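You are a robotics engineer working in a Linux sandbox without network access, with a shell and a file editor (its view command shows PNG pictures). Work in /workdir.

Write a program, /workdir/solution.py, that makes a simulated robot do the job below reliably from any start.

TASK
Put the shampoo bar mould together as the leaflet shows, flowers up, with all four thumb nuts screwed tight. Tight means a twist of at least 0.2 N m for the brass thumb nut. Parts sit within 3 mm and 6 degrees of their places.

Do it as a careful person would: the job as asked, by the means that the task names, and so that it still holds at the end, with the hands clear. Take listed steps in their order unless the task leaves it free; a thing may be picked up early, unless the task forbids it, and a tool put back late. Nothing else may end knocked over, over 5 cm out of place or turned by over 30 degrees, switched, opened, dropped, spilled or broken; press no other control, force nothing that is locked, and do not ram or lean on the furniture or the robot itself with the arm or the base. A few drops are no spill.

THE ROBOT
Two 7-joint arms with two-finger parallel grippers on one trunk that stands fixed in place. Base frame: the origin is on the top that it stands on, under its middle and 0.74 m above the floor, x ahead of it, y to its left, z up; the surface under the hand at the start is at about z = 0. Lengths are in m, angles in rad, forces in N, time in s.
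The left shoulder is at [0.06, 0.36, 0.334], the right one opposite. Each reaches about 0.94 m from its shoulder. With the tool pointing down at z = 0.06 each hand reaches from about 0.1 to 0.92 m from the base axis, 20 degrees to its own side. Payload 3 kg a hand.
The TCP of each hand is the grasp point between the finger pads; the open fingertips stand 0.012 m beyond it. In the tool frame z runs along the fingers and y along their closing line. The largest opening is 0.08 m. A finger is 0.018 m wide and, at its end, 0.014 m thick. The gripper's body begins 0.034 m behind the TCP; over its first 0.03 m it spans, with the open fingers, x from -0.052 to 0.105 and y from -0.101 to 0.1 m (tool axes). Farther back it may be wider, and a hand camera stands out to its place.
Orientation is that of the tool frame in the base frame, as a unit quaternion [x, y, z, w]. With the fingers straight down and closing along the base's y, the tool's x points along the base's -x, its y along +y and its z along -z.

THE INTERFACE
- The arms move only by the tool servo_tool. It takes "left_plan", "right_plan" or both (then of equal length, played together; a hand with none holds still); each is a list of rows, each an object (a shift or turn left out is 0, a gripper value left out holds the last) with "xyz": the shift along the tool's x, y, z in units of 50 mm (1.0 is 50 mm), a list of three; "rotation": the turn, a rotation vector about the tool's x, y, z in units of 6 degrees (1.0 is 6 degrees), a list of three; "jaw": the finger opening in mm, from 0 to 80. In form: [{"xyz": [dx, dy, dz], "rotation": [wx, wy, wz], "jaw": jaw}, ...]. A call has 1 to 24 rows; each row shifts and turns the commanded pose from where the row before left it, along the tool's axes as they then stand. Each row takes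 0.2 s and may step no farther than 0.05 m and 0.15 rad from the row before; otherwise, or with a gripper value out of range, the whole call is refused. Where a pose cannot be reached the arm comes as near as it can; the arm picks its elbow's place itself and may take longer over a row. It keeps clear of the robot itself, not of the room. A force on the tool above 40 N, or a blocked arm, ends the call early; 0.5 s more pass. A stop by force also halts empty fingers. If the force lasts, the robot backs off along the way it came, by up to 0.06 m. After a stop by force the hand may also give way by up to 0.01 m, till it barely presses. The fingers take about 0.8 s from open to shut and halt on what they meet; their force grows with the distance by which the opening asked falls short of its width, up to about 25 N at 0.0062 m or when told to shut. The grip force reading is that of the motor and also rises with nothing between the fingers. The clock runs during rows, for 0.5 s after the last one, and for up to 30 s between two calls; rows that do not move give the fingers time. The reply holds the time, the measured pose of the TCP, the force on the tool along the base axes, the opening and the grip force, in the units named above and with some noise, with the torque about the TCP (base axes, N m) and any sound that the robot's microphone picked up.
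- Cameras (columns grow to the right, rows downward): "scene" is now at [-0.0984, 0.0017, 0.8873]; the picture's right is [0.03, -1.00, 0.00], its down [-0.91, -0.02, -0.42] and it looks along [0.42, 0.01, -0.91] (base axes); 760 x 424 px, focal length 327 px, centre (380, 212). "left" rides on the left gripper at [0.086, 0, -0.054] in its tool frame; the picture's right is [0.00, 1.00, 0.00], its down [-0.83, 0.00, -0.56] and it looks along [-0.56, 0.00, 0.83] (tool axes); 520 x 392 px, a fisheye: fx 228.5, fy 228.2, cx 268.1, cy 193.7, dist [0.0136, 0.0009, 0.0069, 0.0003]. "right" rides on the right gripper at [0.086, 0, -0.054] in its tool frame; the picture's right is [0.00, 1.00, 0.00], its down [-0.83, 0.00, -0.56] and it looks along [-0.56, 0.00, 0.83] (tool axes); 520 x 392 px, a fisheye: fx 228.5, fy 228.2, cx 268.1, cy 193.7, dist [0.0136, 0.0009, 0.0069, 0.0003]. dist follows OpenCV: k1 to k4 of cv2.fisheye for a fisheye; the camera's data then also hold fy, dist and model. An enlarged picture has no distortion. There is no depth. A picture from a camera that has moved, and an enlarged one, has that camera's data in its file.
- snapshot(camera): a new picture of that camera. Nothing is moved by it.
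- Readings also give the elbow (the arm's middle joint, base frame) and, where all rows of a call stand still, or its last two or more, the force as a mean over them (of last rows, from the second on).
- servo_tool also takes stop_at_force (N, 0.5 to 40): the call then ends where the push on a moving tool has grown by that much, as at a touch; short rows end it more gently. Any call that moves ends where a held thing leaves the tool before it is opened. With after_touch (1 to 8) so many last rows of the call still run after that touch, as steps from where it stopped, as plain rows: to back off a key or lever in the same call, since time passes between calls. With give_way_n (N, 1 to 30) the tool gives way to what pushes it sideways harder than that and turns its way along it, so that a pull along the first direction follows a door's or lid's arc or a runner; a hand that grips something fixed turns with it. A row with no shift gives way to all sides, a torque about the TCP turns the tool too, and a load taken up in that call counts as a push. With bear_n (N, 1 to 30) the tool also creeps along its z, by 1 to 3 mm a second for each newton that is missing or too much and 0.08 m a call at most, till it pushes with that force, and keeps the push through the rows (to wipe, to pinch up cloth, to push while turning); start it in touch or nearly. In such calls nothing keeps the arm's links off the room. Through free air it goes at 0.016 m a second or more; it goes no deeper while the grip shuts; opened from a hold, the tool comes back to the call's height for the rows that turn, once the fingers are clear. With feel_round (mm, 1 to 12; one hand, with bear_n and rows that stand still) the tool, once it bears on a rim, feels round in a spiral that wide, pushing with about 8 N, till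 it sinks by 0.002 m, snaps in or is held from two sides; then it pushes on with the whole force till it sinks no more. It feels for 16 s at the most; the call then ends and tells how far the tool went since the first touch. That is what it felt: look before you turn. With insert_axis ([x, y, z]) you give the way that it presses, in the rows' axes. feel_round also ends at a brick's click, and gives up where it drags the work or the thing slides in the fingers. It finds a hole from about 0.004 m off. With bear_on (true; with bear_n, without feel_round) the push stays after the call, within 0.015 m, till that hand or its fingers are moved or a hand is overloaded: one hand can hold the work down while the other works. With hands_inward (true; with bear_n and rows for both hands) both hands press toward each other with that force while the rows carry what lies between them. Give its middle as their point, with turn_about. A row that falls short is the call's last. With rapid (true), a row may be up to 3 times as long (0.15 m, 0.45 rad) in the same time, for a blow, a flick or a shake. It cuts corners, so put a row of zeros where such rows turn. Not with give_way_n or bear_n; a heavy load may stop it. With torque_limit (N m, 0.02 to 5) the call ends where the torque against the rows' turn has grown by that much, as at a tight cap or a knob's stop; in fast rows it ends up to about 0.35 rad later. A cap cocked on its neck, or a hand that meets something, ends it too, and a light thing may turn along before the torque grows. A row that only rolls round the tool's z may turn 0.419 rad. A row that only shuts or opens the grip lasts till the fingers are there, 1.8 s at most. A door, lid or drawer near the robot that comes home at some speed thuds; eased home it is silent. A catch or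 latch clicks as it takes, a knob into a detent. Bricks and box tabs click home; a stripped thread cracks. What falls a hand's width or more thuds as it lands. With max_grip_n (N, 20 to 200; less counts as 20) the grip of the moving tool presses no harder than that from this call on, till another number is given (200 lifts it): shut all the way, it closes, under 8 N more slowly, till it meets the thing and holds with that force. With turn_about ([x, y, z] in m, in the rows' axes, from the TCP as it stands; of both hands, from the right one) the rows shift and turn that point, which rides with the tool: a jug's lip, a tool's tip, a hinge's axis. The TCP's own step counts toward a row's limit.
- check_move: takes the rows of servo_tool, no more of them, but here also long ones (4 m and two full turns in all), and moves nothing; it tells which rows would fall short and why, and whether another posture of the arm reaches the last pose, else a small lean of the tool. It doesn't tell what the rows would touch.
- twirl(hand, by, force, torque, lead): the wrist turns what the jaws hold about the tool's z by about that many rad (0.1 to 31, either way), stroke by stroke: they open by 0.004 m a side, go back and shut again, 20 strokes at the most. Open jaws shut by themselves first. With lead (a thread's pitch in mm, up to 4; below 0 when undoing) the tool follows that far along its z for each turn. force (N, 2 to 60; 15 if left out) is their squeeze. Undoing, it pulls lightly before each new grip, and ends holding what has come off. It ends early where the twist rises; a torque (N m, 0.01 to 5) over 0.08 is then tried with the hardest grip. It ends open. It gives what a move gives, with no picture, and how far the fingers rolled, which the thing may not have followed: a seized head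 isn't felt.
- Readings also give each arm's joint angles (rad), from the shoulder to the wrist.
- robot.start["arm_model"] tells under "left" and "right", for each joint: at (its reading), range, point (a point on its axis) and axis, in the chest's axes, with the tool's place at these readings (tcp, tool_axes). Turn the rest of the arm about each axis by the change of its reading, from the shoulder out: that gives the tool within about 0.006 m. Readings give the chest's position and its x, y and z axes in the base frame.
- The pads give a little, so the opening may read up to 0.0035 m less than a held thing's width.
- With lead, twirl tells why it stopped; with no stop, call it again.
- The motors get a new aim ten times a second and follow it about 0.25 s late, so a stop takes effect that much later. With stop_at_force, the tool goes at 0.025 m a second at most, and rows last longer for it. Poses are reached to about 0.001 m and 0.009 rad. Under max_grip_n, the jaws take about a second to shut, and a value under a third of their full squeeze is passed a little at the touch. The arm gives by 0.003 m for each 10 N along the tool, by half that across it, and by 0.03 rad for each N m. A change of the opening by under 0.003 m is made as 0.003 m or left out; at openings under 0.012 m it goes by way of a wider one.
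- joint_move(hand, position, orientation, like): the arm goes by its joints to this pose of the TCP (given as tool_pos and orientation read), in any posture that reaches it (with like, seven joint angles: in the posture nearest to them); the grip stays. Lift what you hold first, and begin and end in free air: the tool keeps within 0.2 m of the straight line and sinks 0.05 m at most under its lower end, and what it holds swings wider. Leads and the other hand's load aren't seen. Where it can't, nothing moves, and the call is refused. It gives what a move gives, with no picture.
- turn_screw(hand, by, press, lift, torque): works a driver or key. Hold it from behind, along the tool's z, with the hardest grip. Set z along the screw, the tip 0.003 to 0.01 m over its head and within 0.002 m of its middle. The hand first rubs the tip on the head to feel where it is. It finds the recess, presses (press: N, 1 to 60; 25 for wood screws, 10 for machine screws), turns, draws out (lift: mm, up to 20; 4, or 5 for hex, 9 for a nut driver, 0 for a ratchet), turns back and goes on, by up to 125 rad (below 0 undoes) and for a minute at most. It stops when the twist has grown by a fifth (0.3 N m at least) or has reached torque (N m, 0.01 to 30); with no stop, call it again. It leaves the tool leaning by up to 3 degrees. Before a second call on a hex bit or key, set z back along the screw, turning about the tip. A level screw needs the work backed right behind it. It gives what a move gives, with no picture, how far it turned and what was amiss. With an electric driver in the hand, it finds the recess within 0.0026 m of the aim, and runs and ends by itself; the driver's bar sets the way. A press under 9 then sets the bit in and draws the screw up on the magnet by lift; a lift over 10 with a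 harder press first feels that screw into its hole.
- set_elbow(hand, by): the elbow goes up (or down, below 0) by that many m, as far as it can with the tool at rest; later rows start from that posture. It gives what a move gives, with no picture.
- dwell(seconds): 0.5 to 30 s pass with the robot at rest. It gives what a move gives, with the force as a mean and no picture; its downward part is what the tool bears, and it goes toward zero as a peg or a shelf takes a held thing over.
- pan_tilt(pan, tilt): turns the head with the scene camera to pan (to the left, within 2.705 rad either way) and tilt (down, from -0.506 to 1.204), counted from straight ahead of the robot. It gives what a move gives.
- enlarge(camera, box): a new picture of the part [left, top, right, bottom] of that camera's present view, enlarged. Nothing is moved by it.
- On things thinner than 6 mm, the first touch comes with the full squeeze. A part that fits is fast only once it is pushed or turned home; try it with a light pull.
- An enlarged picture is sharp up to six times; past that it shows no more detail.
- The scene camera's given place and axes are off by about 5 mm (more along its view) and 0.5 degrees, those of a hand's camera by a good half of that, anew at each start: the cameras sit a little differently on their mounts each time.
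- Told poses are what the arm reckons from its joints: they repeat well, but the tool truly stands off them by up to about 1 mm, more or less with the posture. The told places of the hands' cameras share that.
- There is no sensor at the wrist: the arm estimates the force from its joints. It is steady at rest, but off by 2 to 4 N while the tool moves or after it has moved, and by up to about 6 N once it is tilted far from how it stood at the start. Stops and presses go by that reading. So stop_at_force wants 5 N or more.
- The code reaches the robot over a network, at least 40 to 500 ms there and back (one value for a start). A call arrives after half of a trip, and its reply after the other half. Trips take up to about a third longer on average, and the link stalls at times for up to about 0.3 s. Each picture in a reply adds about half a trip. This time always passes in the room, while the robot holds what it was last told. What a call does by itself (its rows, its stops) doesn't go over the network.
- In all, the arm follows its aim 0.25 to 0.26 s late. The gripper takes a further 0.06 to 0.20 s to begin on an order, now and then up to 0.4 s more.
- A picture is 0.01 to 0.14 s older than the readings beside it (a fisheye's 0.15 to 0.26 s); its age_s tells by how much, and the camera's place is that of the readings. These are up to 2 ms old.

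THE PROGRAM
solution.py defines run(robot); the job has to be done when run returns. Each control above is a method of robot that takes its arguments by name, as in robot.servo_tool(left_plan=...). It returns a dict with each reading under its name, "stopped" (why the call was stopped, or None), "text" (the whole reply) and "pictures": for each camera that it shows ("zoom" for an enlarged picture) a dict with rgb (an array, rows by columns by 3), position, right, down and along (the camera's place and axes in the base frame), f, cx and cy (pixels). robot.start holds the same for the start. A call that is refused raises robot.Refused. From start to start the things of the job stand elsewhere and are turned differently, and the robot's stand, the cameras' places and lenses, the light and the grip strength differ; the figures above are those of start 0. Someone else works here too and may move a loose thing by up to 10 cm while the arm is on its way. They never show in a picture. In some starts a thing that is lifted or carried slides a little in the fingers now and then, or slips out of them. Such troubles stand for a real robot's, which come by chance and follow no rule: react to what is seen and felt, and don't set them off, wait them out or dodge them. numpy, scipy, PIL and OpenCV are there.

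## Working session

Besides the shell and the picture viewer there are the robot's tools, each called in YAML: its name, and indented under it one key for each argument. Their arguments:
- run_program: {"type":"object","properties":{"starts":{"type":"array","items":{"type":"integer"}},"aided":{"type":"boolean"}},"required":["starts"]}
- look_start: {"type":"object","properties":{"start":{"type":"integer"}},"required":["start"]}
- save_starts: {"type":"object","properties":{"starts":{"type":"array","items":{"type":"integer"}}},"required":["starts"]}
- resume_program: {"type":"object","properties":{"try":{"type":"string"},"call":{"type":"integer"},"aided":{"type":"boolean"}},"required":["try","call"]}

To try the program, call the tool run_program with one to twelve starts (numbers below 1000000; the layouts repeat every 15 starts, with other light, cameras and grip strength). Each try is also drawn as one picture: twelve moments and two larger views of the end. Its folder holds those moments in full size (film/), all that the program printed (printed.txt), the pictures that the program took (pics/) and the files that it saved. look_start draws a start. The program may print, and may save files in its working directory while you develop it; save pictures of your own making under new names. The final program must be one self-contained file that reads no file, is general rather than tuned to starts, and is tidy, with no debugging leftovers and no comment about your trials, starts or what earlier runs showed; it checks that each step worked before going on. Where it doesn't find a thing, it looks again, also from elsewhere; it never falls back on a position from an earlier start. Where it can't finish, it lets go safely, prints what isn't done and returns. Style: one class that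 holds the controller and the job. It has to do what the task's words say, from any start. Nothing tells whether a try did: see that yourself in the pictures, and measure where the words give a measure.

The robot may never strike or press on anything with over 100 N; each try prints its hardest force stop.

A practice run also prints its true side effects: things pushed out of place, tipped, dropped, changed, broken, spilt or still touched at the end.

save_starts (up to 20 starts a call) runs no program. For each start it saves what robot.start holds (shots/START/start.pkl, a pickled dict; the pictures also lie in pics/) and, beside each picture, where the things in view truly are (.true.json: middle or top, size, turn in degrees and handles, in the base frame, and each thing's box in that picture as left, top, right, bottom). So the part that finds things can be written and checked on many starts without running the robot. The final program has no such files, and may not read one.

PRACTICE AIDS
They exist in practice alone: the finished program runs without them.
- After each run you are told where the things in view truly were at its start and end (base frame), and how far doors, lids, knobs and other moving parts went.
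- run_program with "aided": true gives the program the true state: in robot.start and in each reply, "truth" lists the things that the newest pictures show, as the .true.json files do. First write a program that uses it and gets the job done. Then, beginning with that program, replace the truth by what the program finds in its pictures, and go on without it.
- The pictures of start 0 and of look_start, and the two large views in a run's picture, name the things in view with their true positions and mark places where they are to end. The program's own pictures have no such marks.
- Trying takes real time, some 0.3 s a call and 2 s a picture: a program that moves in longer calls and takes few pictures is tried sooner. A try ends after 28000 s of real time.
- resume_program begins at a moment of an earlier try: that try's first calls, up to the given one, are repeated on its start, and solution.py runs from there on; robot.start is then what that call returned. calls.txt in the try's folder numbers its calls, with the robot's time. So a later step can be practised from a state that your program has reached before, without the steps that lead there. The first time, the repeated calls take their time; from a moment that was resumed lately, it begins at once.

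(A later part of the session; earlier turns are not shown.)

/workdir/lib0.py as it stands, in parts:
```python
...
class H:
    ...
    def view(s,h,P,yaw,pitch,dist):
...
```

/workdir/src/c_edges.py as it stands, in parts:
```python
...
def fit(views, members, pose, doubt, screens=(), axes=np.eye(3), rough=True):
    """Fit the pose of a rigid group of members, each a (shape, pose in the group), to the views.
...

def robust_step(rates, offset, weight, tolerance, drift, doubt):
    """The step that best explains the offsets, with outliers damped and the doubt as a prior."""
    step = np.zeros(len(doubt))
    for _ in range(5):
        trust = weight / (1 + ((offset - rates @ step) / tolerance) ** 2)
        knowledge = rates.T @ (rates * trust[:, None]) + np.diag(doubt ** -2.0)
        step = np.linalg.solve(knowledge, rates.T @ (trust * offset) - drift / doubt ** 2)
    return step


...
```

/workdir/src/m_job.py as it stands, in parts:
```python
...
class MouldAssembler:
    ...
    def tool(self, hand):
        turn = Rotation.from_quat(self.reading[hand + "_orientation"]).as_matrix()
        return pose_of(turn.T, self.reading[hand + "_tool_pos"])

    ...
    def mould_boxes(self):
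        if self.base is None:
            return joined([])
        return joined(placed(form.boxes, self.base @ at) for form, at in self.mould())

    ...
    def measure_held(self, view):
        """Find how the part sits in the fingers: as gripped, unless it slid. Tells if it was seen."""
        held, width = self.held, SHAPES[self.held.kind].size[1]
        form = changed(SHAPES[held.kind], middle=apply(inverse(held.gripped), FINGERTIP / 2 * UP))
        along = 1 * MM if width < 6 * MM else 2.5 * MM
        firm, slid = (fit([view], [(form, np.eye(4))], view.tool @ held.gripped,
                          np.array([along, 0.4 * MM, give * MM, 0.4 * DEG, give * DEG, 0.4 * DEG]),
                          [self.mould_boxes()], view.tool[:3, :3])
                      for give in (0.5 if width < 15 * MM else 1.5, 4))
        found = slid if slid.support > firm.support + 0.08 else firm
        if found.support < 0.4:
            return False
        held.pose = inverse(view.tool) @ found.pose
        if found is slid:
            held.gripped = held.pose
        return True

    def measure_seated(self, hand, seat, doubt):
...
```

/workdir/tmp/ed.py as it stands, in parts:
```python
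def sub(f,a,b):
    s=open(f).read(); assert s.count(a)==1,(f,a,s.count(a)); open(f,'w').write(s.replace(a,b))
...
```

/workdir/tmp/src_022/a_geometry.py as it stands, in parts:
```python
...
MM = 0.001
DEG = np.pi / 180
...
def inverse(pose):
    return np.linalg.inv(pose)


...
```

```bash
cd /workdir && cat src/e_arm.py src/y_log.py; cat tmp/nutlog.py tmp/ed.py
```

```text
# ---------------------------------------------------------------- the arms

HANDS = ("left", "right")
DOWNWARD = np.diag([-1.0, 1.0, -1.0, 1.0])
FINGERTIP = 12 * MM
WIDE_OPEN = 80 * MM
REST = np.array([0.9, -0.2, -0.88, 1.5, 0, 1.85, 0])
JOINT_MARGIN = np.array([0.1, 0.1, 1.8, 0.02, 1.6, 0.1, 0.15])
HEAD_POST = blocks([(-27, 27, -27, 27, 0, 450), (-48, 48, -48, 48, 0, 20)])
PEDESTAL = blocks([(-150, 70, -92, 92, 0, 25), (-110, 55, -58, 58, 25, 145),
                   (-48, 48, -48, 48, 145, 300)])
PALM = blocks([(-20, 20, -92, 92, -110, -34), (-19, 19, -102, 102, -115, -42),
               (-53, -30, -17, 17, -86, -47), (76, 113, -17, 17, -85, -47),
               (30, 90, -8, 8, -100, -68), (-25, 25, -92, 92, -155, -115),
               (-42, 42, -42, 42, -280, -95)])


def other(hand):
    return HANDS[1 - HANDS.index(hand)]


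@functools.cache
def fingers(opening):
    """The two fingers in the tool frame."""
    inner = opening / 2 / MM
    return blocks([(-wide, wide, side * inner, side * (inner + thick), low, high)
                   for wide, thick, low, high in ((9, 14, -4, 12), (10, 19, -12, -4),
                                                  (10.5, 27, -34, -12)) for side in (-1, 1)])


def jaw_row(opening):
    return {"jaw": float(min(opening, WIDE_OPEN) / MM)}


def still_rows(count):
    return [{"xyz": [0, 0, 0]} for _ in range(count)]


def roll_rows(count, angle):
    return [{"rotation": [0, 0, angle / (6 * DEG)]} for _ in range(count)]


def pose_of(axes, position):
    pose = frame(position)
    pose[:3, :3] = Rotation.from_matrix(np.array(axes).T).as_matrix()
    return pose


def camera_pose(picture):
    return pose_of([picture["right"], picture["down"], picture["along"]], picture["position"])


def make_arm(start, hand):
    """An arm's joints and its camera's told mount, from what the robot says at the start."""
    model, chest = start["arm_model"][hand], pose_of(start["chest axes"], start["chest position"])
    tool = chest @ pose_of(model["tool_axes"], model["tcp"])
    points, limits = apply(chest, model["point"]), np.array(model["range"]).T
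    side, lens = np.sign(points[1, 1]), make_lens(start["pictures"][hand])
    told = shifted(tool, np.array(start[hand + "_tool_pos"]) - tool[:3, 3])
    return Record(side=side, zero=np.array(model["at"]), points=points, tool=tool,
                  axes=unit(np.array(model["axis"]) @ chest[:3, :3].T),
                  low=limits[0] + JOINT_MARGIN, high=limits[1] - JOINT_MARGIN,
                  pedestal=placed(PEDESTAL, frame(points[1] * [1, 1, 0])),
                  aim=told, lens=lens, camera=inverse(told) @ lens.pose, mount=np.eye(4))


def forward(arm, angles):
    """The tool's pose and each joint's point and axis at these joint angles."""
    turns = Rotation.from_rotvec(arm.axes * (angles - arm.zero)[:, None]).as_matrix()
    turn, shift, points, axes = np.eye(3), np.zeros(3), [], []
    for point, axis, step in zip(arm.points, arm.axes, turns):
        points.append(turn @ point + shift)
        axes.append(turn @ axis)
        turn = turn @ step
        shift = points[-1] - turn @ point
    pose = np.eye(4)
    pose[:3, :3], pose[:3, 3] = turn, shift
    return pose @ arm.tool, np.array(points), np.array(axes)


def posture(arm, tool):
    """Joint angles that reach the pose with the elbow up, or None."""
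    wrist = apply(tool, [0, 0, -0.2]) - arm.points[1]
    bearing = np.arctan2(wrist[1], wrist[0])
    middle = (arm.low[6] + arm.high[6]) / 2
    roll = middle + wrap(arm.side * (heading(tool @ DOWNWARD) - bearing) - middle)
    angles = np.array([-arm.side * bearing, 0.3, 0, 2.2, 0, 0.65, roll])
    for _ in range(16):
        pose, points, axes = forward(arm, angles)
        miss = np.r_[tool[:3, 3] - pose[:3, 3], 0.3 * turn_between(pose, tool)]
        if np.linalg.norm(miss) < 2e-4:
            bent = angles[3] > 0.7
            return angles if bent and np.all((angles > arm.low) & (angles < arm.high)) else None
        rates = np.vstack([np.cross(axes, pose[:3, 3] - points).T, 0.3 * axes.T])
        step = rates.T @ np.linalg.solve(rates @ rates.T + 1e-4 * np.eye(6), miss)
        angles = angles + step * min(1, 0.5 / np.abs(step).max())
    return None


def limbs(arm, angles):
    """Boxes for the shoulder, the upper arm, the elbow, the forearm and the wrist."""
    _, points, axes = forward(arm, angles)
    boxes = []
    for first, last, hinge, reach, wide in ((1, 3, 1, 0, 0.115), (1, 3, 1, 1, 0.05),
                                            (3, 5, 3, 0, 0.11), (3, 5, 5, 1, 0.05),
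                                            (5, 6, 5, 1, 0.045)):
        span = points[last] - points[first]
        thin = unit(np.cross(span, axes[hinge]))
        sides = np.column_stack([unit(span), np.cross(thin, unit(span)), thin])
        boxes.append(np.r_[points[first] + reach * span / 2,
                           reach * np.linalg.norm(span) / 2 + 0.045, wide, 0.045, sides.ravel()])
    return np.array(boxes)


def keep_out(arm):
    """The round space at an arm's foot that the robot doesn't let the other hand into."""
    return joined(placed(blocks([(-104, 104, -28, 28, 0, 200)]), frame(arm.points[1] * [1, 1, 0], turn * DEG))
                  for turn in range(0, 180, 30))


def parked_boxes(arm, margin):
    """An arm at rest, with a margin round its limbs. Its shoulder is turned out of the way."""
    return joined([arm.pedestal, placed(limbs(arm, REST), np.eye(4), margin)])


@functools.cache
def grips(kind):
    """Ways to hold a part from above, the plainest first. A grip's pose is the tool's in the part."""
    length, width, height = SHAPES[kind].size / MM
    levels = [2.5, 5.0, 7.5] if height < 20 else [height - 18, height - 12, height - 8]
    rolls = (0, -6, 6, -9, 9) if width < 6 else (0, -9, 9) if 15 < width < 30 else (0,)
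    if kind == "thumb nut":
        offsets, turns, pitches = (0,), range(0, 360, 15), (0, -15, 15, -25, 25, -35, 35, -45, 45)
    else:
        spans = (0, 14, 27, 42, length / 2 - 24, length / 2 - 8, length / 2)
        offsets = sorted({side * span for span in spans for side in (-1, 1)})
        turns, pitches = (0, 180), (0, -12, 12, -24, 24)
    found = []
    for offset, level, turn, pitch, roll in itertools.product(offsets, levels, turns, pitches, rolls):
        tip = np.array([offset, 0, level + 9 * abs(np.sin(pitch * DEG))]) * MM
        pose = frame(tip, turn * DEG, pitch * DEG) @ DOWNWARD @ frame([0, 0, -FINGERTIP])
        found.append(Record(pose=pose, roll=roll * DEG, offset=offset * MM, pitch=pitch * DEG,
                            cost=abs(offset) / 20 + 1.5 * levels.index(level) + abs(pitch) / 6 + abs(roll) / 4))
    return sorted(found, key=lambda grip: grip.cost)




# ================================================================ development only
import pickle, traceback, time as _time, sys, base64, zlib
np.set_printoptions(precision=1, suppress=True, linewidth=220)
LOG = open("log.txt", "w")
def log(*a):
    print(*a, file=LOG, flush=True)
def six(T): return np.r_[T[:3, 3] * 1000, np.degrees(Rotation.from_matrix(T[:3, :3]).as_euler("ZYX"))]
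NAMES = {"mould base": "base", "brass thumb nut": "thumb nut"}
COUNT = Record(calls=0, views=0, fits=[], truth=None)
CAP = 1e9
MAX_MISHAPS = 9
QUIET = {"fit_mount"}
_make_view, _fit = make_view, fit
def make_view(picture):
    view = _make_view(picture)
    view.number = COUNT.views = COUNT.views + 1
    pickle.dump({**{k: v for k, v in picture.items() if k != "rgb"}, "jpg": cv2.imencode(".png", np.asarray(picture["rgb"]))[1], "truth": COUNT.truth}, open("v%03d.pkl" % view.number, "wb"))
    return view
def kind_of(form): return next((k for k, v in SHAPES.items() if v is form), "?")
def truths(kind): return [x for x in COUNT.truth or () if NAMES.get(x["name"], x["name"]) == kind]
def versus(kind, pose):
    c, th = apply(pose, SHAPES[kind].middle + (0.0352 * UP if kind == "base" else 0)), truths(kind)
    if not th: return ""
    x = min(th, key=lambda x: np.linalg.norm(c - x["centre"]))
    return "truth-est %s yaw %.1f tilt %s" % ((x["centre"] - c) * 1000, wrap(x["yaw"] - heading(pose) / DEG, 180), x["tilt"])
def fit(views, members, pose, doubt, screens=(), axes=np.eye(3), rough=True):
    r = _fit(views, members, pose, doubt, screens, axes, rough)
    callers = [sys._getframe(k).f_code.co_name for k in (1, 2, 3)]
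    if set(callers) & QUIET: return r
    kind = kind_of(members[0][0])
    COUNT.fits.append(dict(views=[(v.number, v.pose, v.screens) for v in views], members=[(kind_of(f), a) for f, a in members], pose=pose, doubt=doubt, screens=list(screens), axes=axes, rough=rough, result=r.pose))
    d = np.r_[axes.T @ (r.pose[:3, 3] - pose[:3, 3]) * 1000, np.degrees(axes.T @ turn_between(pose, r.pose))]
    who = next((c for c in callers if c not in ("fit_resting", "<genexpr>", "<listcomp>", "near")), "")
    log("    fit#%d v%s %s %s %s d %s sup %.2f sure %.2f n %.0f" % (len(COUNT.fits) - 1, ",".join(str(v.number) for v in views), who, kind, six(r.pose), d, r.support, sureness(r), r.amount), versus(kind, r.pose))
    return r
class Quit(Exception): pass
STATE = "arms body head_error working held room base holders loose fitted refused".split()

class Logged(MouldAssembler):
    mishaps = 0
    def call(self, control, **a):
        if self.reading["time"] > CAP: raise Quit("time cap")
        try:
            r = super().call(control, **a)
        except RuntimeError as e:
            COUNT.calls += 1
            log("  REFUSED", e, a if control == "joint_move" else ""); raise
        COUNT.calls += 1
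        if r.get("truth") is not None and r.get("pictures"): COUNT.truth = r["truth"]
        h = a.get("hand") or next((h for h in HANDS if h + "_plan" in a), None)
        if h:
            extra = {k: v for k, v in a.items() if k not in ("hand", "position", "orientation", "like") and "plan" not in k}
            if "like" in a and np.abs(self.angles(h) - a["like"]).max() > 0.1: extra["unlike"] = (self.angles(h) - a["like"]).round(2).tolist()
            t = r["text"]
            log("  %d %.1fs %s %s %s w %.1f F %s T %s %s %s" % (COUNT.calls, r["time"], control[:5], h[0], six(self.tool(h) @ DOWNWARD), self.opening(h) * 1000, np.array(r[h + "_contact_force"]), np.round(r[h + "_wrist_torque"], 2).tolist(), extra or "", "STOP " + r["stopped"][:110] if r["stopped"] else ""))
            odd = [l for l in t.split("\n") if l and not l.startswith(("left_", "right_", "time", "chest", "head", "truth", "right joints", "left joints", "hardest", "stops so", "stopped in"))]
            if odd: log("      |", " / ".join(odd)[:600])
        return r
    def take(self, plan):
        log("TAKE", plan.part.kind, six(plan.part.pose), plan.hand, "grip", six(plan.grip.pose @ DOWNWARD), "roll %.0f cost %.1f open %.0f/%.0f drop %.1f" % (plan.grip.roll / DEG, plan.cost, plan.pick.opening / MM, plan.put.opening / MM, plan.put.height / MM), "goal", six(plan.goal))
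        return super().take(plan)
    def survey(self, sight):
        super().survey(sight)
        log("SURVEY missing", [k for k in KINDS if self.missing(k)])
        for p in self.loose: log("     ", p.kind, six(p.pose), versus(p.kind, p.pose))
    def measure_seated(self, hand, seat, doubt):
        pose = super().measure_seated(hand, seat, doubt)
        log("    proud %.1f" % (self.proud(seat, pose) / MM))
        return pose
    def persist(self, step):
        name = getattr(step, "func", step).__name__
        kind = step.args[0].kind if hasattr(step, "args") else ""
        def logged():
            try:
                step()
            except RuntimeError as e:
                log("MISHAP", e, [(x["centre"], x["yaw"], x["tilt"]) for x in truths(kind)]); print("mishap at call", COUNT.calls, name, kind, ":", e)
                self.mishaps += 1
                if self.mishaps > MAX_MISHAPS: raise Quit("too many mishaps")
                raise
        t = _time.time()
        try:
            return super().persist(logged)
        finally:
            pickle.dump(COUNT.fits, open("fits.pkl", "wb"))
            pickle.dump({k: getattr(self, k) for k in STATE}, open("state%03d.pkl" % COUNT.calls, "wb"))
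            log("DONE", name, kind, "fitted", self.fitted, "call", COUNT.calls, "t %.0f real %.0f s" % (self.reading["time"], _time.time() - t))
    def recover(self):
        try:
            super().recover()
        except RuntimeError as e:
            log("RECOVERY FAILED", e); print("recovery failed at call", COUNT.calls, e); raise
    def calibrate(self, hand):
        super().calibrate(hand)
        log("MOUNT", hand, six(self.arms[hand].mount), six(self.base))

def revive(robot, blob, cls=None):
    job = (cls or Job).__new__(cls or Job)
    job.robot, job.reading = robot, robot.start
    vars(job).update(pickle.loads(zlib.decompress(base64.b64decode(blob))))
    if "left_tool_pos" not in job.reading: job.call("dwell", seconds=0.5)
    for h in HANDS: job.arms[h].aim = job.tool(h)
    return job

def main(robot):
    job = Job(robot)
    return job, job.work

def run(robot):
    job, work = main(robot)
    try:
        work()
    except Quit as e:
        print("QUIT", e)
    except Exception:
        print(traceback.format_exc()[-900:])
    print("fitted", job.fitted, "calls", COUNT.calls, "views", COUNT.views, "time", job.reading["time"])
    pickle.dump(COUNT.fits, open("fits.pkl", "wb"))
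Job = Logged

def tell(job, tag, hand):
    job.look(hand)
    c = job.tool(hand)[:3, 3]
    n = min(truths("thumb nut"), key=lambda x: np.linalg.norm(x["centre"] - c), default=None)
    b = min(truths("clamp bar"), key=lambda x: np.linalg.norm(x["centre"] - c), default=None)
    if n and b: log("##", "%s t %.0f nut %s %s %s bar %s %s base %s" % (tag, job.reading["time"], n["centre"], n["yaw"], n["foot_top_z"], b["tilt"], b["foot_top_z"], [x["yaw"] for x in truths("base")]))

class NutLogged(Logged):
    def meets_twist(self, sweep):
        met = super().meets_twist(sweep)
        tell(self, "met" if met else "free", sweep.hand)
        return met
Job = NutLogged
def sub(f,a,b):
    s=open(f).read(); assert s.count(a)==1,(f,a,s.count(a)); open(f,'w').write(s.replace(a,b))
M='/workdir/src/m_job.py'
```

```bash
cd /workdir && sed -n 516,560p src/m_job.py; export PYTHONPATH=$PYTHONPATH:.:tmp OMP_NUM_THREADS=1; nproc; cat tmp/bh.py; cat show.py; cat tmp/ho.py; cat tmp/x5.py
```

```text
    def plan_turning(self, seat):
        """The hand that can sweep farthest round a nut, its first pose and how many steps it has."""
        centre, sweeps = self.nut_centre(seat), []
        for hand, arm in self.arms.items():
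            obstacles, offset = self.obstacles(hand), centre - arm.points[1]
            middle = np.arctan2(offset[1], offset[0]) + arm.side * (arm.low[6] + arm.high[6]) / 2
            yaws = middle - ROLL_STEP * np.arange(-5, 6)
            ways = [self.approach(hand, frame(centre, yaw) @ DOWNWARD, UP, seat.kind, obstacles)
                    for yaw in yaws]
            for _, run in itertools.groupby(zip(yaws, ways), key=lambda pair: pair[1] is None):
                run = [(yaw, way.cost) for yaw, way in run if way]
                if len(run) > 2:
                    cost = max(cost for _, cost in run) - 3 * len(run) + 1.5 * (hand != self.working)
                    sweeps.append(Record(hand=hand, yaw=run[0][0], steps=len(run) - 1, cost=cost))
        if not sweeps:
            self.refused = []
            raise RuntimeError("no hand has room to turn a thumb nut")
        return min(sweeps, key=lambda sweep: sweep.cost)

    # ------------------------------------------------------------ handling

    def holding(self):
        width = SHAPES[self.held.kind].size[1]
        return max(width - 4.5 * MM, 0.5 * MM) < self.opening(self.held.hand) < width + 2 * MM

    def check_grip(self):
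        if not self.holding():
            raise RuntimeError(f"the {self.held.kind} isn't in the fingers")

    def close_in(self, plan):
        """Bring the open fingers near the part, looking until it stays where it is seen."""
        hand, part, pick = plan.hand, plan.part, plan.pick
        self.travel(hand, pick.hover)
        self.reach(hand, pick.hover, jaw=pick.opening + 8 * MM, rest=1)
        for look in range(4):
            view = self.look(hand)
            if not self.measure_loose(view, part, 2 if look else 5, steady=look > 0):
                self.loose = [lying for lying in self.loose if lying is not part]
                raise RuntimeError(f"the {part.kind} isn't where it was")
            for lying in () if look else self.loose:
                if lying is not part and gap(boxes_of(lying), boxes_of(part), 0.05) < 0.05:
                    self.measure_loose(view, lying, 3)
            pick = self.pick_up(hand, part, plan.grip, self.obstacles(hand, part))
            if not pick:
1
# benchmark of measure_held on logged views
from show import *
import re, multiprocessing as mp
NAMES = {"mould base": "base", "brass thumb nut": "thumb nut"}
def cases(run):
    L=open(run+'/log.txt').read().split('\n'); F=pickle.load(open(run+'/fits.pkl','rb')); out=[]; last=None; first=None
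    for l in L:
        if l.startswith('TAKE'): out.append([])
        m=re.match(r'\s+fit#(\d+) v(\d+) measure_held',l)
        if m and m.group(2)!=last and int(m.group(1))<len(F): last=m.group(2); out[-1].append(F[int(m.group(1))])
    return [c for c in out if c]
def one(run):
    rows=[]
    for seq in cases(run):
        kind=seq[0]['members'][0][0]
        if not any(k in kind for k in sys.argv[1].split(',')): continue
        held=None
        for f in seq:
            n,pose,sc=f['views'][0]; p=load(run,n); v=make_view(p); v.pose=pose; v.screens=sc
            v.tool=np.eye(4); v.tool[:3,:3]=f['axes']; v.tool[:3,3]=sc[6,:3]+0.072*f['axes'][:,2]
            if held is None:
                g=inverse(v.tool)@f['pose']; held=Record(kind=kind,pose=g,gripped=g,hand='left')
            job=MouldAssembler.__new__(MouldAssembler); job.held=held; job.mould_boxes=lambda: f['screens'][0]
            ok=job.measure_held(v); P=v.tool@held.pose
            c=apply(P,SHAPES[kind].middle); th=[x for x in p['truth'] or [] if NAMES.get(x['name'],x['name'])==kind]
            if not th: continue
            x=min(th,key=lambda x:np.linalg.norm(c-x['centre']))
            if x['tilt']>60: continue
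            e=(x['centre']-c)@v.tool[:3,:3]*1000
            rows.append((run[-12:],n,kind,ok,*e,x['tilt'],tilt_of(P)/DEG))
    return rows
if __name__=='__main__':
    runs=sorted(glob.glob('/workdir/runs/022*')+glob.glob('/workdir/runs/019*'))
    with mp.Pool(2) as p: R=sum(p.map(one,runs),[])
    for kind in KINDS:
        r=[x for x in R if x[2]==kind]
        if not r: continue
        E=np.array([[x[4],x[5],x[6],x[7]-x[8]] for x in r])
        print('%-14s n %3d unseen %d mean %s rms %s  >2mm(x) %d  >2.5mm(z) %d  >2.5deg %d'%(kind,len(r),sum(not x[3] for x in r),E.mean(0),np.sqrt((E**2).mean(0)),(abs(E[:,0])>2).sum(),(abs(E[:,2])>2.5).sum(),(abs(E[:,3])>2.5).sum()))
    if len(sys.argv)>2:
        for x in R:
            if abs(x[4])>2 or abs(x[6])>2.5 or abs(x[7]-x[8])>2.5: print(*x[:4],np.array(x[4:]).round(1))
# show.py run fitnumbers... : draws fits
from dev import *
import sys
def load(run,n):
    p=pickle.load(open(f'{run}/v{n:03d}.pkl','rb')); p['rgb']=cv2.imdecode(p['jpg'],1); return p
def getfit(run,k):
    f=pickle.load(open(run+'/fits.pkl','rb'))[k]
    views=[]
    for n,pose,sc in f['views']:
        v=make_view(load(run,n)); v.tool=v.pose.copy(); v.pose=pose; v.screens=sc; views.append(v)
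    return f,views,[(SHAPES[k],a) for k,a in f['members']]
if __name__=='__main__':
    run=glob.glob('/workdir/runs/'+sys.argv[1]+'*')[0]; ims=[]
    for a in sys.argv[2:]:
        im=None
        for k in a.split('+'):
            f,views,mem=getfit(run,int(k))
            im=draw(views[0],[(s,f['result']@at) for s,at in mem],f['screens'],scale=float(os.environ.get('S',1.5)),img=im)
        ims.append(im)
    grid(ims,int(os.environ.get('C',2)))
from dev import *
st=pickle.load(open(sorted(glob.glob('shots/*/start.pkl'))[0],'rb'))
arms={h:make_arm(st,h) for h in HANDS}
for wide in (0,1):
  for at in ((0.36,0,0.26),(0.33,0,0.26),(0.36,-0.08,0.26)):
    print(at,'wide' if wide else '')
    for h,a in arms.items():
        if wide: a.low[4],a.high[4]=-2.2,2.2
        for half in (45,90):
            out=[]
            for psi in (0,180) if half==45 else (0,45,90,135,180,225,270,315):
                T=frame(at,roll=-a.side*half*DEG)@frame(yaw=psi*DEG)@DOWNWARD
                q=[posture(a,T@frame([0,0,-b])) for b in (0,0.1)]
                out.append('%d:%s%s'%(psi,'-' if q[0] is None else q[0][[2,4,5,6]].round(1),'' if q[1] is not None else '!'))
            print('  ',h[0],half,' '.join(out))

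def main(robot):
    job = revive(robot, BLOB)
    job.body = MouldAssembler.__new__(MouldAssembler)
    job.body = {other(hand): joined([HEAD_POST, keep_out(arm), parked_boxes(arm, 0.022)]) for hand, arm in job.arms.items()}
    def work():
        plates = [p for p in job.loose if p.kind == "flower plate"]
        gone = max(plates, key=lambda p: p.pose[1, 3])
        job.loose = [p for p in job.loose if p is not gone]
        job.held = None
        job.working = min(HANDS, key=lambda h: job.tool(h)[2, 3])
        job.recover()
        for seat in SEATS[job.fitted:3]:
            print(job.persist(functools.partial(job.fill, seat)))
    return job, work
```

View /workdir/start0/pics/000_scene.png

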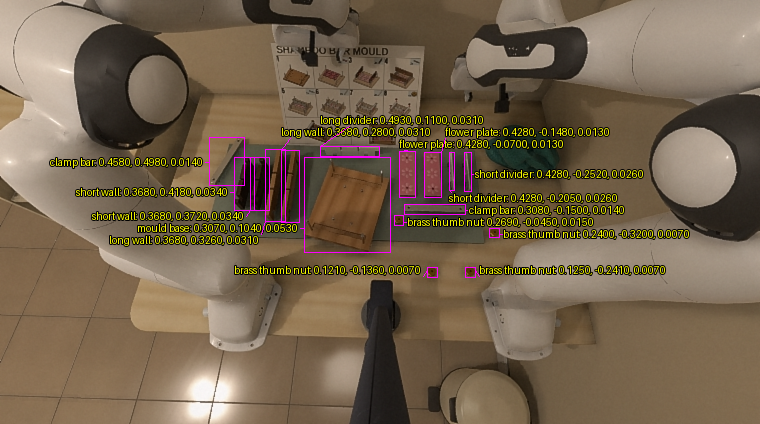

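```bash
cd /workdir && export PYTHONPATH=$PYTHONPATH:.:tmp OMP_NUM_THREADS=1; cat tmp/tw.py; python tmp/tw.py 022 | cut -c1-220 | head -60
```

```text
import re,glob,sys
for run in sorted(glob.glob('runs/%s_start*'%sys.argv[1])):
    L=open(run+'/log.txt').read().split('\n'); out='';prev=None;last=None;pr=None
    print(run)
    for i,l in enumerate(L):
        if l.strip().startswith('proud'): pr=l.split()[1]
        if 'torque_limit' in l:
            yaw=lambda s: float(re.search(r'\[(.*?)\]',s)[1].split()[3])
            tz=lambda s: float(re.search(r'T \[(.*?)\]',s)[1].split(',')[2])
            k=i-1
            while ' servo ' not in L[k]: k-=1
            rolled=(yaw(L[k])-yaw(l)+10)%360-10; dt=tz(l)-tz(L[k]); hand=l.split()[3]
            if not out: out='%s h%s'%(hand,pr)
        m=re.match(r'## (\w+) t \d+ nut \[.*?\] (\S+) \[(\S+),.*base \[(.*)\]',l)
        if m:
            y=float(m[2])-float(m[4] or 0); d='?' if last is None else '%.0f'%((last-y+10)%360-10); last=y
            out+='  %s%.0f>%s'%(m[1][0],rolled,d)
        if l.startswith('DONE screw'):
            if out: print('   ',out,' end h',pr)
            out='';last=None
runs/022_start150
runs/022_start152
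    l h0.8  m21>?  f214>234  m85>60  m18>1  m15>2  end h -0.3
    r h0.3  m47>?  f95>111  m76>113  m39>106  m32>26  end h -0.6
    r h0.6  f214>?  f215>229  m144>127  m1>3  m3>2  end h -0.3
    r h0.9  m118>?  m115>212  m115>163  end h -0.0
runs/022_start155
    l h0.4  m170>?  m190>237  m55>143  end h -0.3
    l h0.6  f214>?  m213>224  m1>13  m0>1  end h -0.3
    r h0.8  f214>?  f214>238  m119>147  m16>2  m10>-2  end h -0.7
    r h0.0  m118>?  m48>46  m1>1  end h -0.0
runs/022_start156
    r h0.6  f96>?  f95>118  f95>121  f95>117  m14>11  m22>2  m21>1  end h -0.3
    r h0.3  f214>?  m89>121  m24>0  m23>0  end h -0.1
    l h0.6  f214>?  m190>170  m6>2  m20>2  end h -0.3
    l h0.6  f214>?  m79>173  m60>104  m44>0  end h -0.2
runs/022_start157
    r h0.8  f214>?  m23>116  m164>184  m1>3  end h -0.5
    r h0.4  f214>?  m75>129  m21>-1  m2>0  end h -0.2
    r h0.4  f214>?  f214>234  f214>236  m40>45  m2>3  m5>2  m8>2  m10>1  m14>2  m18>0  m7>0  m18>1  m2>1  m3>1  m1>-1  m2>0  m3>2  m1>0  end h 0.3
runs/022_start158
    l h0.6  f214>?  m62>68  m10>1  m14>1  end h -0.0
    l h0.3  f214>?  m64>122  m1>0  m0>0  end h -0.0
    r h0.5  f214>?  m130>161  m12>3  m14>2  end h -0.1
    r h0.5  f214>?  m210>233  m42>32  m3>0  end h -0.1
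runs/022_start159
    r h0.4  f214>?  f214>237  m40>49  m18>1  m61>2  end h -0.2
    r h1.0  f214>?  f214>224  m40>19  m3>0  m2>0  end h 0.0
    l h0.4  f214>?  m140>133  m9>2  m45>1  end h -0.2
    l h0.2  m30>?  m181>226  m50>48  end h -0.5
runs/022_start160
    l h0.6  f214>?  m197>205  m14>10  m1>1  end h -0.3
    l h0.5  f214>?  f214>227  m18>14  m1>0  m1>1  end h -0.1
    r h0.7  f215>?  m125>148  m7>1  m7>1  end h -0.1
    r h0.6  m110>?  m2>30  m5>0  end h 0.3
runs/022_start161
runs/022_start162
    l h0.7  f214>?  m162>168  m1>1  m1>2  end h -0.2
    r h0.4  f215>?  m13>75  m8>0  m8>0  end h 0.2
    r h0.7  f214>?  m19>118  m132>220  m13>27  end h -0.4
    r h0.8  f214>?  f214>235  m46>55  m2>-1  m2>1  end h -0.2
runs/022_start163
runs/022_start164
    r h0.5  f215>?  m176>202  m7>3  m10>2  end h -0.1
    r h1.0  f214>?  m200>233  m2>42  m3>0  end h -0.0
    l h0.8  f214>?  m214>224  m2>15  m13>2  end h -0.3
    l h0.4  f214>?  m4>97  m15>70  m6>0  end h -0.2
```

```bash
cd /workdir && export PYTHONPATH=$PYTHONPATH:.:tmp OMP_NUM_THREADS=1; cat dev.py | head -40; time python tmp/bh.py wall,plate,bar,nut
```

```text
import glob,pickle,json,os,time
import numpy as np
np.set_printoptions(precision=2,suppress=True,linewidth=200)
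src=''.join(open(f).read() for f in sorted(glob.glob('/workdir/src/[a-x]_*.py')))
exec(compile(src,'main','exec'))
def draw(view,members,screens=(),scale=1,g=1.4,img=None):
    im=(255*(np.clip(view.rgb,0,255)/255.)**(1/g)).astype(np.uint8)[...,::-1] if img is None else img
    im=cv2.resize(im,None,fx=scale,fy=scale,interpolation=cv2.INTER_CUBIC) if img is None else im
    e=visible_edges(view,members,joined(screens)); off,sure=nearest_edges(view,e,2.5)
    for p,o,s in zip(e.pixels,off,sure):
        c=(0,255,0) if (abs(o)<1.2 and s>0.4) else (255,0,255)
        cv2.circle(im,tuple(((p+.5)*scale-.5).round().astype(int).tolist()),0 if scale<2 else 1,c,-1)
    return im
def grid(ims,cols,name='/workdir/tmp/m.png'):
    H=max(i.shape[0] for i in ims);W=max(i.shape[1] for i in ims)
    M=np.zeros((H*((len(ims)+cols-1)//cols),W*cols,3),np.uint8)
    for k,i in enumerate(ims): M[k//cols*H:k//cols*H+i.shape[0],k%cols*W:k%cols*W+i.shape[1]]=i
    cv2.imwrite(name,M)
def six(T): return np.r_[T[:3,3]*1000,np.degrees(Rotation.from_matrix(T[:3,:3]).as_euler('ZYX'))]
flower plate   n 117 unseen 0 mean [-0.47  0.44  0.24 -0.07] rms [0.65 0.71 0.44 0.33]  >2mm(x) 0  >2.5mm(z) 0  >2.5deg 0
short wall     n 126 unseen 0 mean [ 0.17  0.39 -0.45 -0.18] rms [0.49 0.6  0.63 0.36]  >2mm(x) 0  >2.5mm(z) 0  >2.5deg 0
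long wall      n 110 unseen 0 mean [-0.21  0.36  0.01 -0.16] rms [0.69 0.62 0.43 0.33]  >2mm(x) 0  >2.5mm(z) 0  >2.5deg 0
thumb nut      n 211 unseen 3 mean [-0.17  0.41  0.2  -0.12] rms [1.12 0.61 1.69 2.62]  >2mm(x) 9  >2.5mm(z) 6  >2.5deg 12
clamp bar      n 107 unseen 0 mean [-0.19  0.38 -0.41  0.12] rms [0.5  0.57 0.63 1.06]  >2mm(x) 0  >2.5mm(z) 0  >2.5deg 4
real	0m31.876s
user	0m58.052s
sys	0m3.967s
```

```bash
cd /workdir && export PYTHONPATH=$PYTHONPATH:.:tmp OMP_NUM_THREADS=1; python tmp/bh.py nut v | cut -c1-150
```

```text
thumb nut      n 211 unseen 3 mean [-0.17  0.41  0.2  -0.12] rms [1.12 0.61 1.69 2.62]  >2mm(x) 9  >2.5mm(z) 6  >2.5deg 12
019_start139 128 thumb nut True [-6.9  0.8  5.5  1.   0.9]
019_start139 157 thumb nut True [-2.6 -0.3  0.9 10.   5.5]
022_start152 154 thumb nut True [0.8 1.2 0.2 7.  0.8]
022_start157 163 thumb nut True [ 2.1  0.4 -1.8 11.  13.8]
022_start158 167 thumb nut True [-2.6  0.1 -1.5 18.   0.2]
022_start160 119 thumb nut True [-7.1  0.5  3.6  3.   0.4]
022_start162 88 thumb nut True [ 2.8 -0.1 13.   0.   3.2]
022_start162 89 thumb nut False [ 1.1 -0.7 12.3 14.   2.3]
022_start162 90 thumb nut False [ 1.3 -0.4 12.3  5.  12.5]
022_start162 91 thumb nut True [ 1.3  0.2  0.9 10.  24.2]
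022_start162 92 thumb nut False [ 2.9  0.   2.3  0.  24.1]
022_start162 132 thumb nut True [-6.3  0.9  5.6  3.   0.1]
022_start164 128 thumb nut True [ 2.4  0.5 -1.4 16.  20.5]
```

```bash
cd /workdir && grep -n -E " v(87|88|89|90|91|92|132) measure_held" runs/022_start162/log.txt | cut -c1-230; awk '/ v87 measure_held/{f=1} f&&/servo|joint/{print} / v92 measure_held/{exit}' runs/022_start162/log.txt | cut -c1-170; grep -n -B8 -A12 "def measure_held" tmp/src_022/m_job.py | sed -n 9,30p
```

```text
494:    fit#242 v88 measure_held thumb nut [262.  209.3 197.1   0.4   1.    0.2] d [-6.6  0.2 -1.9  0.   1.   0. ] sup 0.54 sure 0.51 n 45 truth-est [ -8.2  -0.3 -10.1] yaw -24.4 tilt 0
495:    fit#243 v88 measure_held thumb nut [256.9 209.1 199.8   0.4   3.    0.3] d [-1.5  0.  -4.6 -0.   3.   0. ] sup 0.55 sure 0.51 n 46 truth-est [ -3.2  -0.1 -12.8] yaw -24.4 tilt 0
498:    fit#245 v89 measure_held thumb nut [248.4 210.4 104.4   0.5  -1.1   0.2] d [ 1.2 -0.3  0.1 -0.  -0.1  0. ] sup 0.32 sure 0.28 n 47 truth-est [ 1.7 -0.4 -7.4] yaw -29.5 tilt 14
499:    fit#246 v89 measure_held thumb nut [248.3 210.3  98.9   0.4 -10.4   0.3] d [ 1.5 -0.4  5.5 -0.  -9.5  0. ] sup 0.80 sure 0.75 n 48 truth-est [ 3.  -0.3 -1.8] yaw -29.4 tilt 14
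502:    fit#248 v90 measure_held thumb nut [258.  208.8 103.1   0.3  -1.3  -0.1] d [-0.4 -0.2  0.1 -0.  -1.2 -0. ] sup 0.80 sure 0.76 n 47 truth-est [ 2.1  0.2 -2.1] yaw -28.3 tilt 5
503:    fit#249 v90 measure_held thumb nut [259.6 208.8 101.9   0.3  -3.2  -0.1] d [-2.2 -0.2  1.  -0.  -3.   0. ] sup 0.81 sure 0.78 n 46 truth-est [ 0.7  0.2 -0.9] yaw -28.3 tilt 5
507:    fit#251 v91 measure_held thumb nut [260.6 209.1  97.    0.3   2.8  -0.1] d [-3.2 -0.1  1.9 -0.   1.9  0. ] sup 0.51 sure 0.42 n 47 truth-est [-0.9  0.8  1. ] yaw -34.3 tilt 10
508:    fit#252 v91 measure_held thumb nut [258.7 209.1  97.8   0.3   9.5  -0.1] d [-1.2 -0.2  1.4 -0.   8.7  0. ] sup 0.88 sure 0.85 n 46 truth-est [0.1 0.9 0.2] yaw -34.3 tilt 10
511:    fit#254 v92 measure_held thumb nut [254.  209.2  93.7   0.2   7.4   0. ] d [ 3.6 -0.  -0.1 -0.  -2.   0. ] sup 0.54 sure 0.55 n 41 truth-est [ 2.1  0.8 -1.6] yaw -35.2 tilt 0
512:    fit#255 v92 measure_held thumb nut [256.7 209.2  93.    0.2   0.7   0. ] d [ 0.8 -0.   0.1  0.  -8.8 -0. ] sup 0.77 sure 0.69 n 38 truth-est [ 0.2  0.8 -1. ] yaw -35.2 tilt 0
756:    fit#328 v132 measure_held thumb nut [235.9 308.   52.9  45.   -0.2   0.2] d [ 5.2 -0.5 -1.8 -0.  -0.2 -0. ] sup 0.76 sure 0.73 n 48 truth-est [ 0.1  1.1 -8.9] yaw -51.0 tilt 3
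757:    fit#329 v132 measure_held thumb nut [236.  308.   53.7  45.   -1.   -0.1] d [ 5.7 -0.5 -2.4 -0.  -1.  -0. ] sup 0.78 sure 0.76 n 48 truth-est [ 0.1  1.1 -9.7] yaw -51.0 tilt 3
345:    def measure_held(self, view):
346-        """Find how the part sits in the fingers: as gripped, unless it slid. Tells if it was seen."""
347-        held, thin = self.held, SHAPES[self.held.kind].size[1] < 15 * MM
348-        firm, slid = (fit([view], [(SHAPES[held.kind], np.eye(4))], view.tool @ held.gripped,
349-                          np.array([3 * MM, 0.4 * MM, give * MM, 0.4 * DEG, give * DEG, 0.4 * DEG]),
350-                          [self.mould_boxes()], view.tool[:3, :3]) for give in (0.5 if thin else 1.5, 4))
351-        found = slid if slid.support > firm.support + 0.08 else firm
352-        if found.support < 0.4:
353-            return False
354-        held.pose = inverse(view.tool) @ found.pose
355-        if found is slid:
356-            held.gripped = held.pose
357-        return True
```

```bash
cd /workdir && export PYTHONPATH=$PYTHONPATH:.:tmp OMP_NUM_THREADS=1; cp -r src tmp/src_pre023; cat > tmp/e1.py <<'EOF'
from ed import *
sub(M,'''        firm, slid = (fit([view], [(form, np.eye(4))], view.tool @ held.gripped,
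                          np.array([along, 0.4 * MM, give * MM, 0.4 * DEG, give * DEG, 0.4 * DEG]),
                          [self.mould_boxes()], view.tool[:3, :3])
                      for give in (0.5 if width < 15 * MM else 1.5, 4))
        found = slid if slid.support > firm.support + 0.08 else firm
        if found.support < 0.4:
            return False
        held.pose = inverse(view.tool) @ found.pose
        if found is slid:
            held.gripped = held.pose
        return True
''','''        fits = [fit([view], [(form, np.eye(4))], view.tool @ held.gripped,
                    np.array([along, 0.4 * MM, give * MM, 0.4 * DEG, give * DEG, 0.4 * DEG]),
                    [self.mould_boxes()], view.tool[:3, :3])
                for give in (0.5 if width < 15 * MM else 1.5, 4, 8)]
        found = first_good(fits, 0.08)
        if found.support < 0.4:
            return False
        held.pose = inverse(view.tool) @ found.pose
        if found is not fits[0]:
            held.gripped = held.pose
        return True
''')
sub('src/c_edges.py','''def robust_step(''','''def first_good(fits, margin):
    """The best borne out of some fits, where each has to beat the one before it by a margin."""
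    return fits[np.argmax([found.support - margin * index for index, found in enumerate(fits)])]


def robust_step(''')
EOF
python tmp/e1.py; python tmp/bh.py div,wall,plate,bar,nut v | cut -c1-150
for r in runs/022*; do echo -n "$r: "; grep "measure_base" $r/log.txt | sed -E 's/.* sup ([0-9.]+).*/\1/' | sort -n | awk '{a[NR]=$1} END{print NR, a[1], a[2], a[int(NR*.05)], a[int(NR*.25)], a[int(NR*.5)]}'; done
```

```text
flower plate   n 117 unseen 0 mean [-0.47  0.44  0.24 -0.07] rms [0.65 0.71 0.44 0.33]  >2mm(x) 0  >2.5mm(z) 0  >2.5deg 0
short wall     n 126 unseen 0 mean [ 0.17  0.39 -0.45 -0.18] rms [0.49 0.6  0.63 0.36]  >2mm(x) 0  >2.5mm(z) 0  >2.5deg 0
long wall      n 110 unseen 0 mean [-0.21  0.36  0.01 -0.16] rms [0.69 0.62 0.43 0.33]  >2mm(x) 0  >2.5mm(z) 0  >2.5deg 0
thumb nut      n 211 unseen 0 mean [-0.22  0.43  0.08  0.06] rms [1.09 0.61 1.24 1.53]  >2mm(x) 7  >2.5mm(z) 4  >2.5deg 8
clamp bar      n 107 unseen 0 mean [-0.19  0.38 -0.41  0.12] rms [0.5  0.57 0.63 1.06]  >2mm(x) 0  >2.5mm(z) 0  >2.5deg 4
long divider   n 135 unseen 0 mean [-0.71  0.29  0.31  0.79] rms [1.34 0.82 1.04 2.11]  >2mm(x) 13  >2.5mm(z) 10  >2.5deg 13
short divider  n 188 unseen 0 mean [-0.48  0.59  0.09 -0.12] rms [0.92 0.73 1.06 0.52]  >2mm(x) 14  >2.5mm(z) 12  >2.5deg 0
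019_start139 85 clamp bar True [ 0.1  0.6 -0.2  7.   0.3]
019_start139 86 clamp bar True [-0.1  0.8  0.1  7.   0.4]
019_start139 128 thumb nut True [-6.9  0.8  5.5  1.   0.9]
019_start139 157 thumb nut True [-2.6 -0.3  0.9 10.   5.5]
019_start141 95 clamp bar True [-0.4  0.3 -1.1  3.   0.3]
022_start152 154 thumb nut True [0.8 1.2 0.2 7.  0.8]
022_start156 95 clamp bar True [-0.4  0.1 -1.3  4.   0.8]
022_start157 73 long divider True [-2.1  0.2  0.4  2.   0.9]
022_start157 74 long divider True [-2.   0.2  0.3  1.   0.2]
022_start157 163 thumb nut True [ 2.1  0.4 -1.8 11.  13.8]
022_start158 65 short divider True [-2.   0.8  1.3  1.   0.8]
022_start158 66 short divider True [-2.4  0.6 -0.   3.   1.6]
022_start158 67 short divider True [-2.6  0.7  0.6  2.   0.7]
022_start158 68 short divider True [-2.1  0.8  2.5  3.   3.5]
022_start158 69 short divider True [-2.2  0.1  2.7  3.   3.1]
022_start158 70 short divider True [-2.9  0.1  1.9  4.   3.3]
022_start158 75 short divider True [-2.2  1.1  1.9  4.   3.5]
022_start158 76 short divider True [-1.7  1.1  3.   4.   5.4]
022_start158 77 short divider True [-2.2  0.4  2.7  5.   5.9]
022_start158 78 short divider True [-2.5  0.3  3.3  5.   5.8]
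022_start158 80 short divider True [-1.9  0.3  2.8  6.   5.9]
022_start158 81 short divider True [-2.1  1.   4.2  6.   8.1]
022_start158 82 short divider True [-2.1  0.9  3.9  6.   7.9]
022_start158 83 short divider True [-2.1  1.   3.3  8.   8.5]
022_start158 84 short divider True [-1.8  0.4  2.7  8.   8.3]
022_start158 85 short divider True [-2.1  0.9  2.9  8.   8.4]
022_start158 90 short divider True [-2.3  0.6  2.7  8.   7.8]
022_start158 167 thumb nut True [-2.6  0.1 -1.5 18.   0.2]
022_start160 119 thumb nut True [-7.1  0.5  3.6  3.   0.4]
022_start162 88 thumb nut True [ 1.1  0.  14.   0.   3.8]
022_start162 132 thumb nut True [-6.3  0.9  5.6  3.   0.1]
022_start163 68 long divider True [-0.2 -0.2  3.1  0.   1. ]
022_start163 69 long divider True [-0.4 -0.6  2.7  1.   0.2]
022_start163 70 long divider True [-1.7 -0.8  1.7  5.   0.9]
022_start163 71 long divider True [-1.5 -0.3  2.2  5.   0.5]
022_start163 72 long divider True [-3.9 -1.2  3.  12.   1.8]
022_start163 73 long divider True [-5.1 -1.4  3.1 11.   0.4]
022_start163 74 long divider True [-2.6 -1.4  2.5  8.   1.3]
022_start163 75 long divider True [-1.7 -0.8  3.2  9.   4.6]
022_start163 76 long divider True [-1.6 -1.2  3.4  6.   1.5]
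022_start163 77 long divider True [-1.6 -2.   2.9  8.   2. ]
022_start163 78 long divider True [-1.9 -0.6  2.4  8.   1.4]
022_start163 79 long divider True [-2.7 -1.1  3.5 12.   1.7]
022_start163 84 long divider True [-0.4 -0.2  2.6 11.   9.2]
022_start163 88 long divider True [-5.2  0.7  1.3  0.   0.2]
022_start163 93 long divider True [-4.6  0.9  0.8  0.   0.5]
022_start163 97 long divider True [-6.1  0.5  0.9  0.   0.2]
022_start163 102 long divider True [-4.9  0.9  1.1  0.   0.5]
022_start163 106 long divider True [-2.   0.8  0.7  0.   0.3]
022_start163 107 long divider True [-2.5  0.5 -1.6  6.   3. ]
022_start163 112 long divider True [-2.2  0.3 -1.1  3.   0.3]
022_start163 113 long divider True [-1.7  0.5 -1.4  3.   0.2]
022_start164 128 thumb nut True [ 2.4  0.5 -1.4 16.  20.5]
runs/022_start150: 27 0.83 0.84 0.83 0.86 0.88
runs/022_start152: 98 0.61 0.62 0.63 0.71 0.77
runs/022_start155: 95 0.64 0.64 0.66 0.73 0.79
runs/022_start156: 86 0.67 0.68 0.69 0.80 0.84
runs/022_start157: 122 0.22 0.31 0.49 0.67 0.74
runs/022_start158: 112 0.55 0.55 0.57 0.66 0.73
runs/022_start159: 108 0.65 0.66 0.68 0.78 0.81
runs/022_start160: 89 0.64 0.65 0.65 0.71 0.77
runs/022_start161: 62 0.59 0.63 0.66 0.72 0.78
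runs/022_start162: 91 0.64 0.67 0.71 0.75 0.78
runs/022_start163: 53 0.66 0.66 0.66 0.68 0.70
runs/022_start164: 85 0.68 0.72 0.72 0.79 0.83
```

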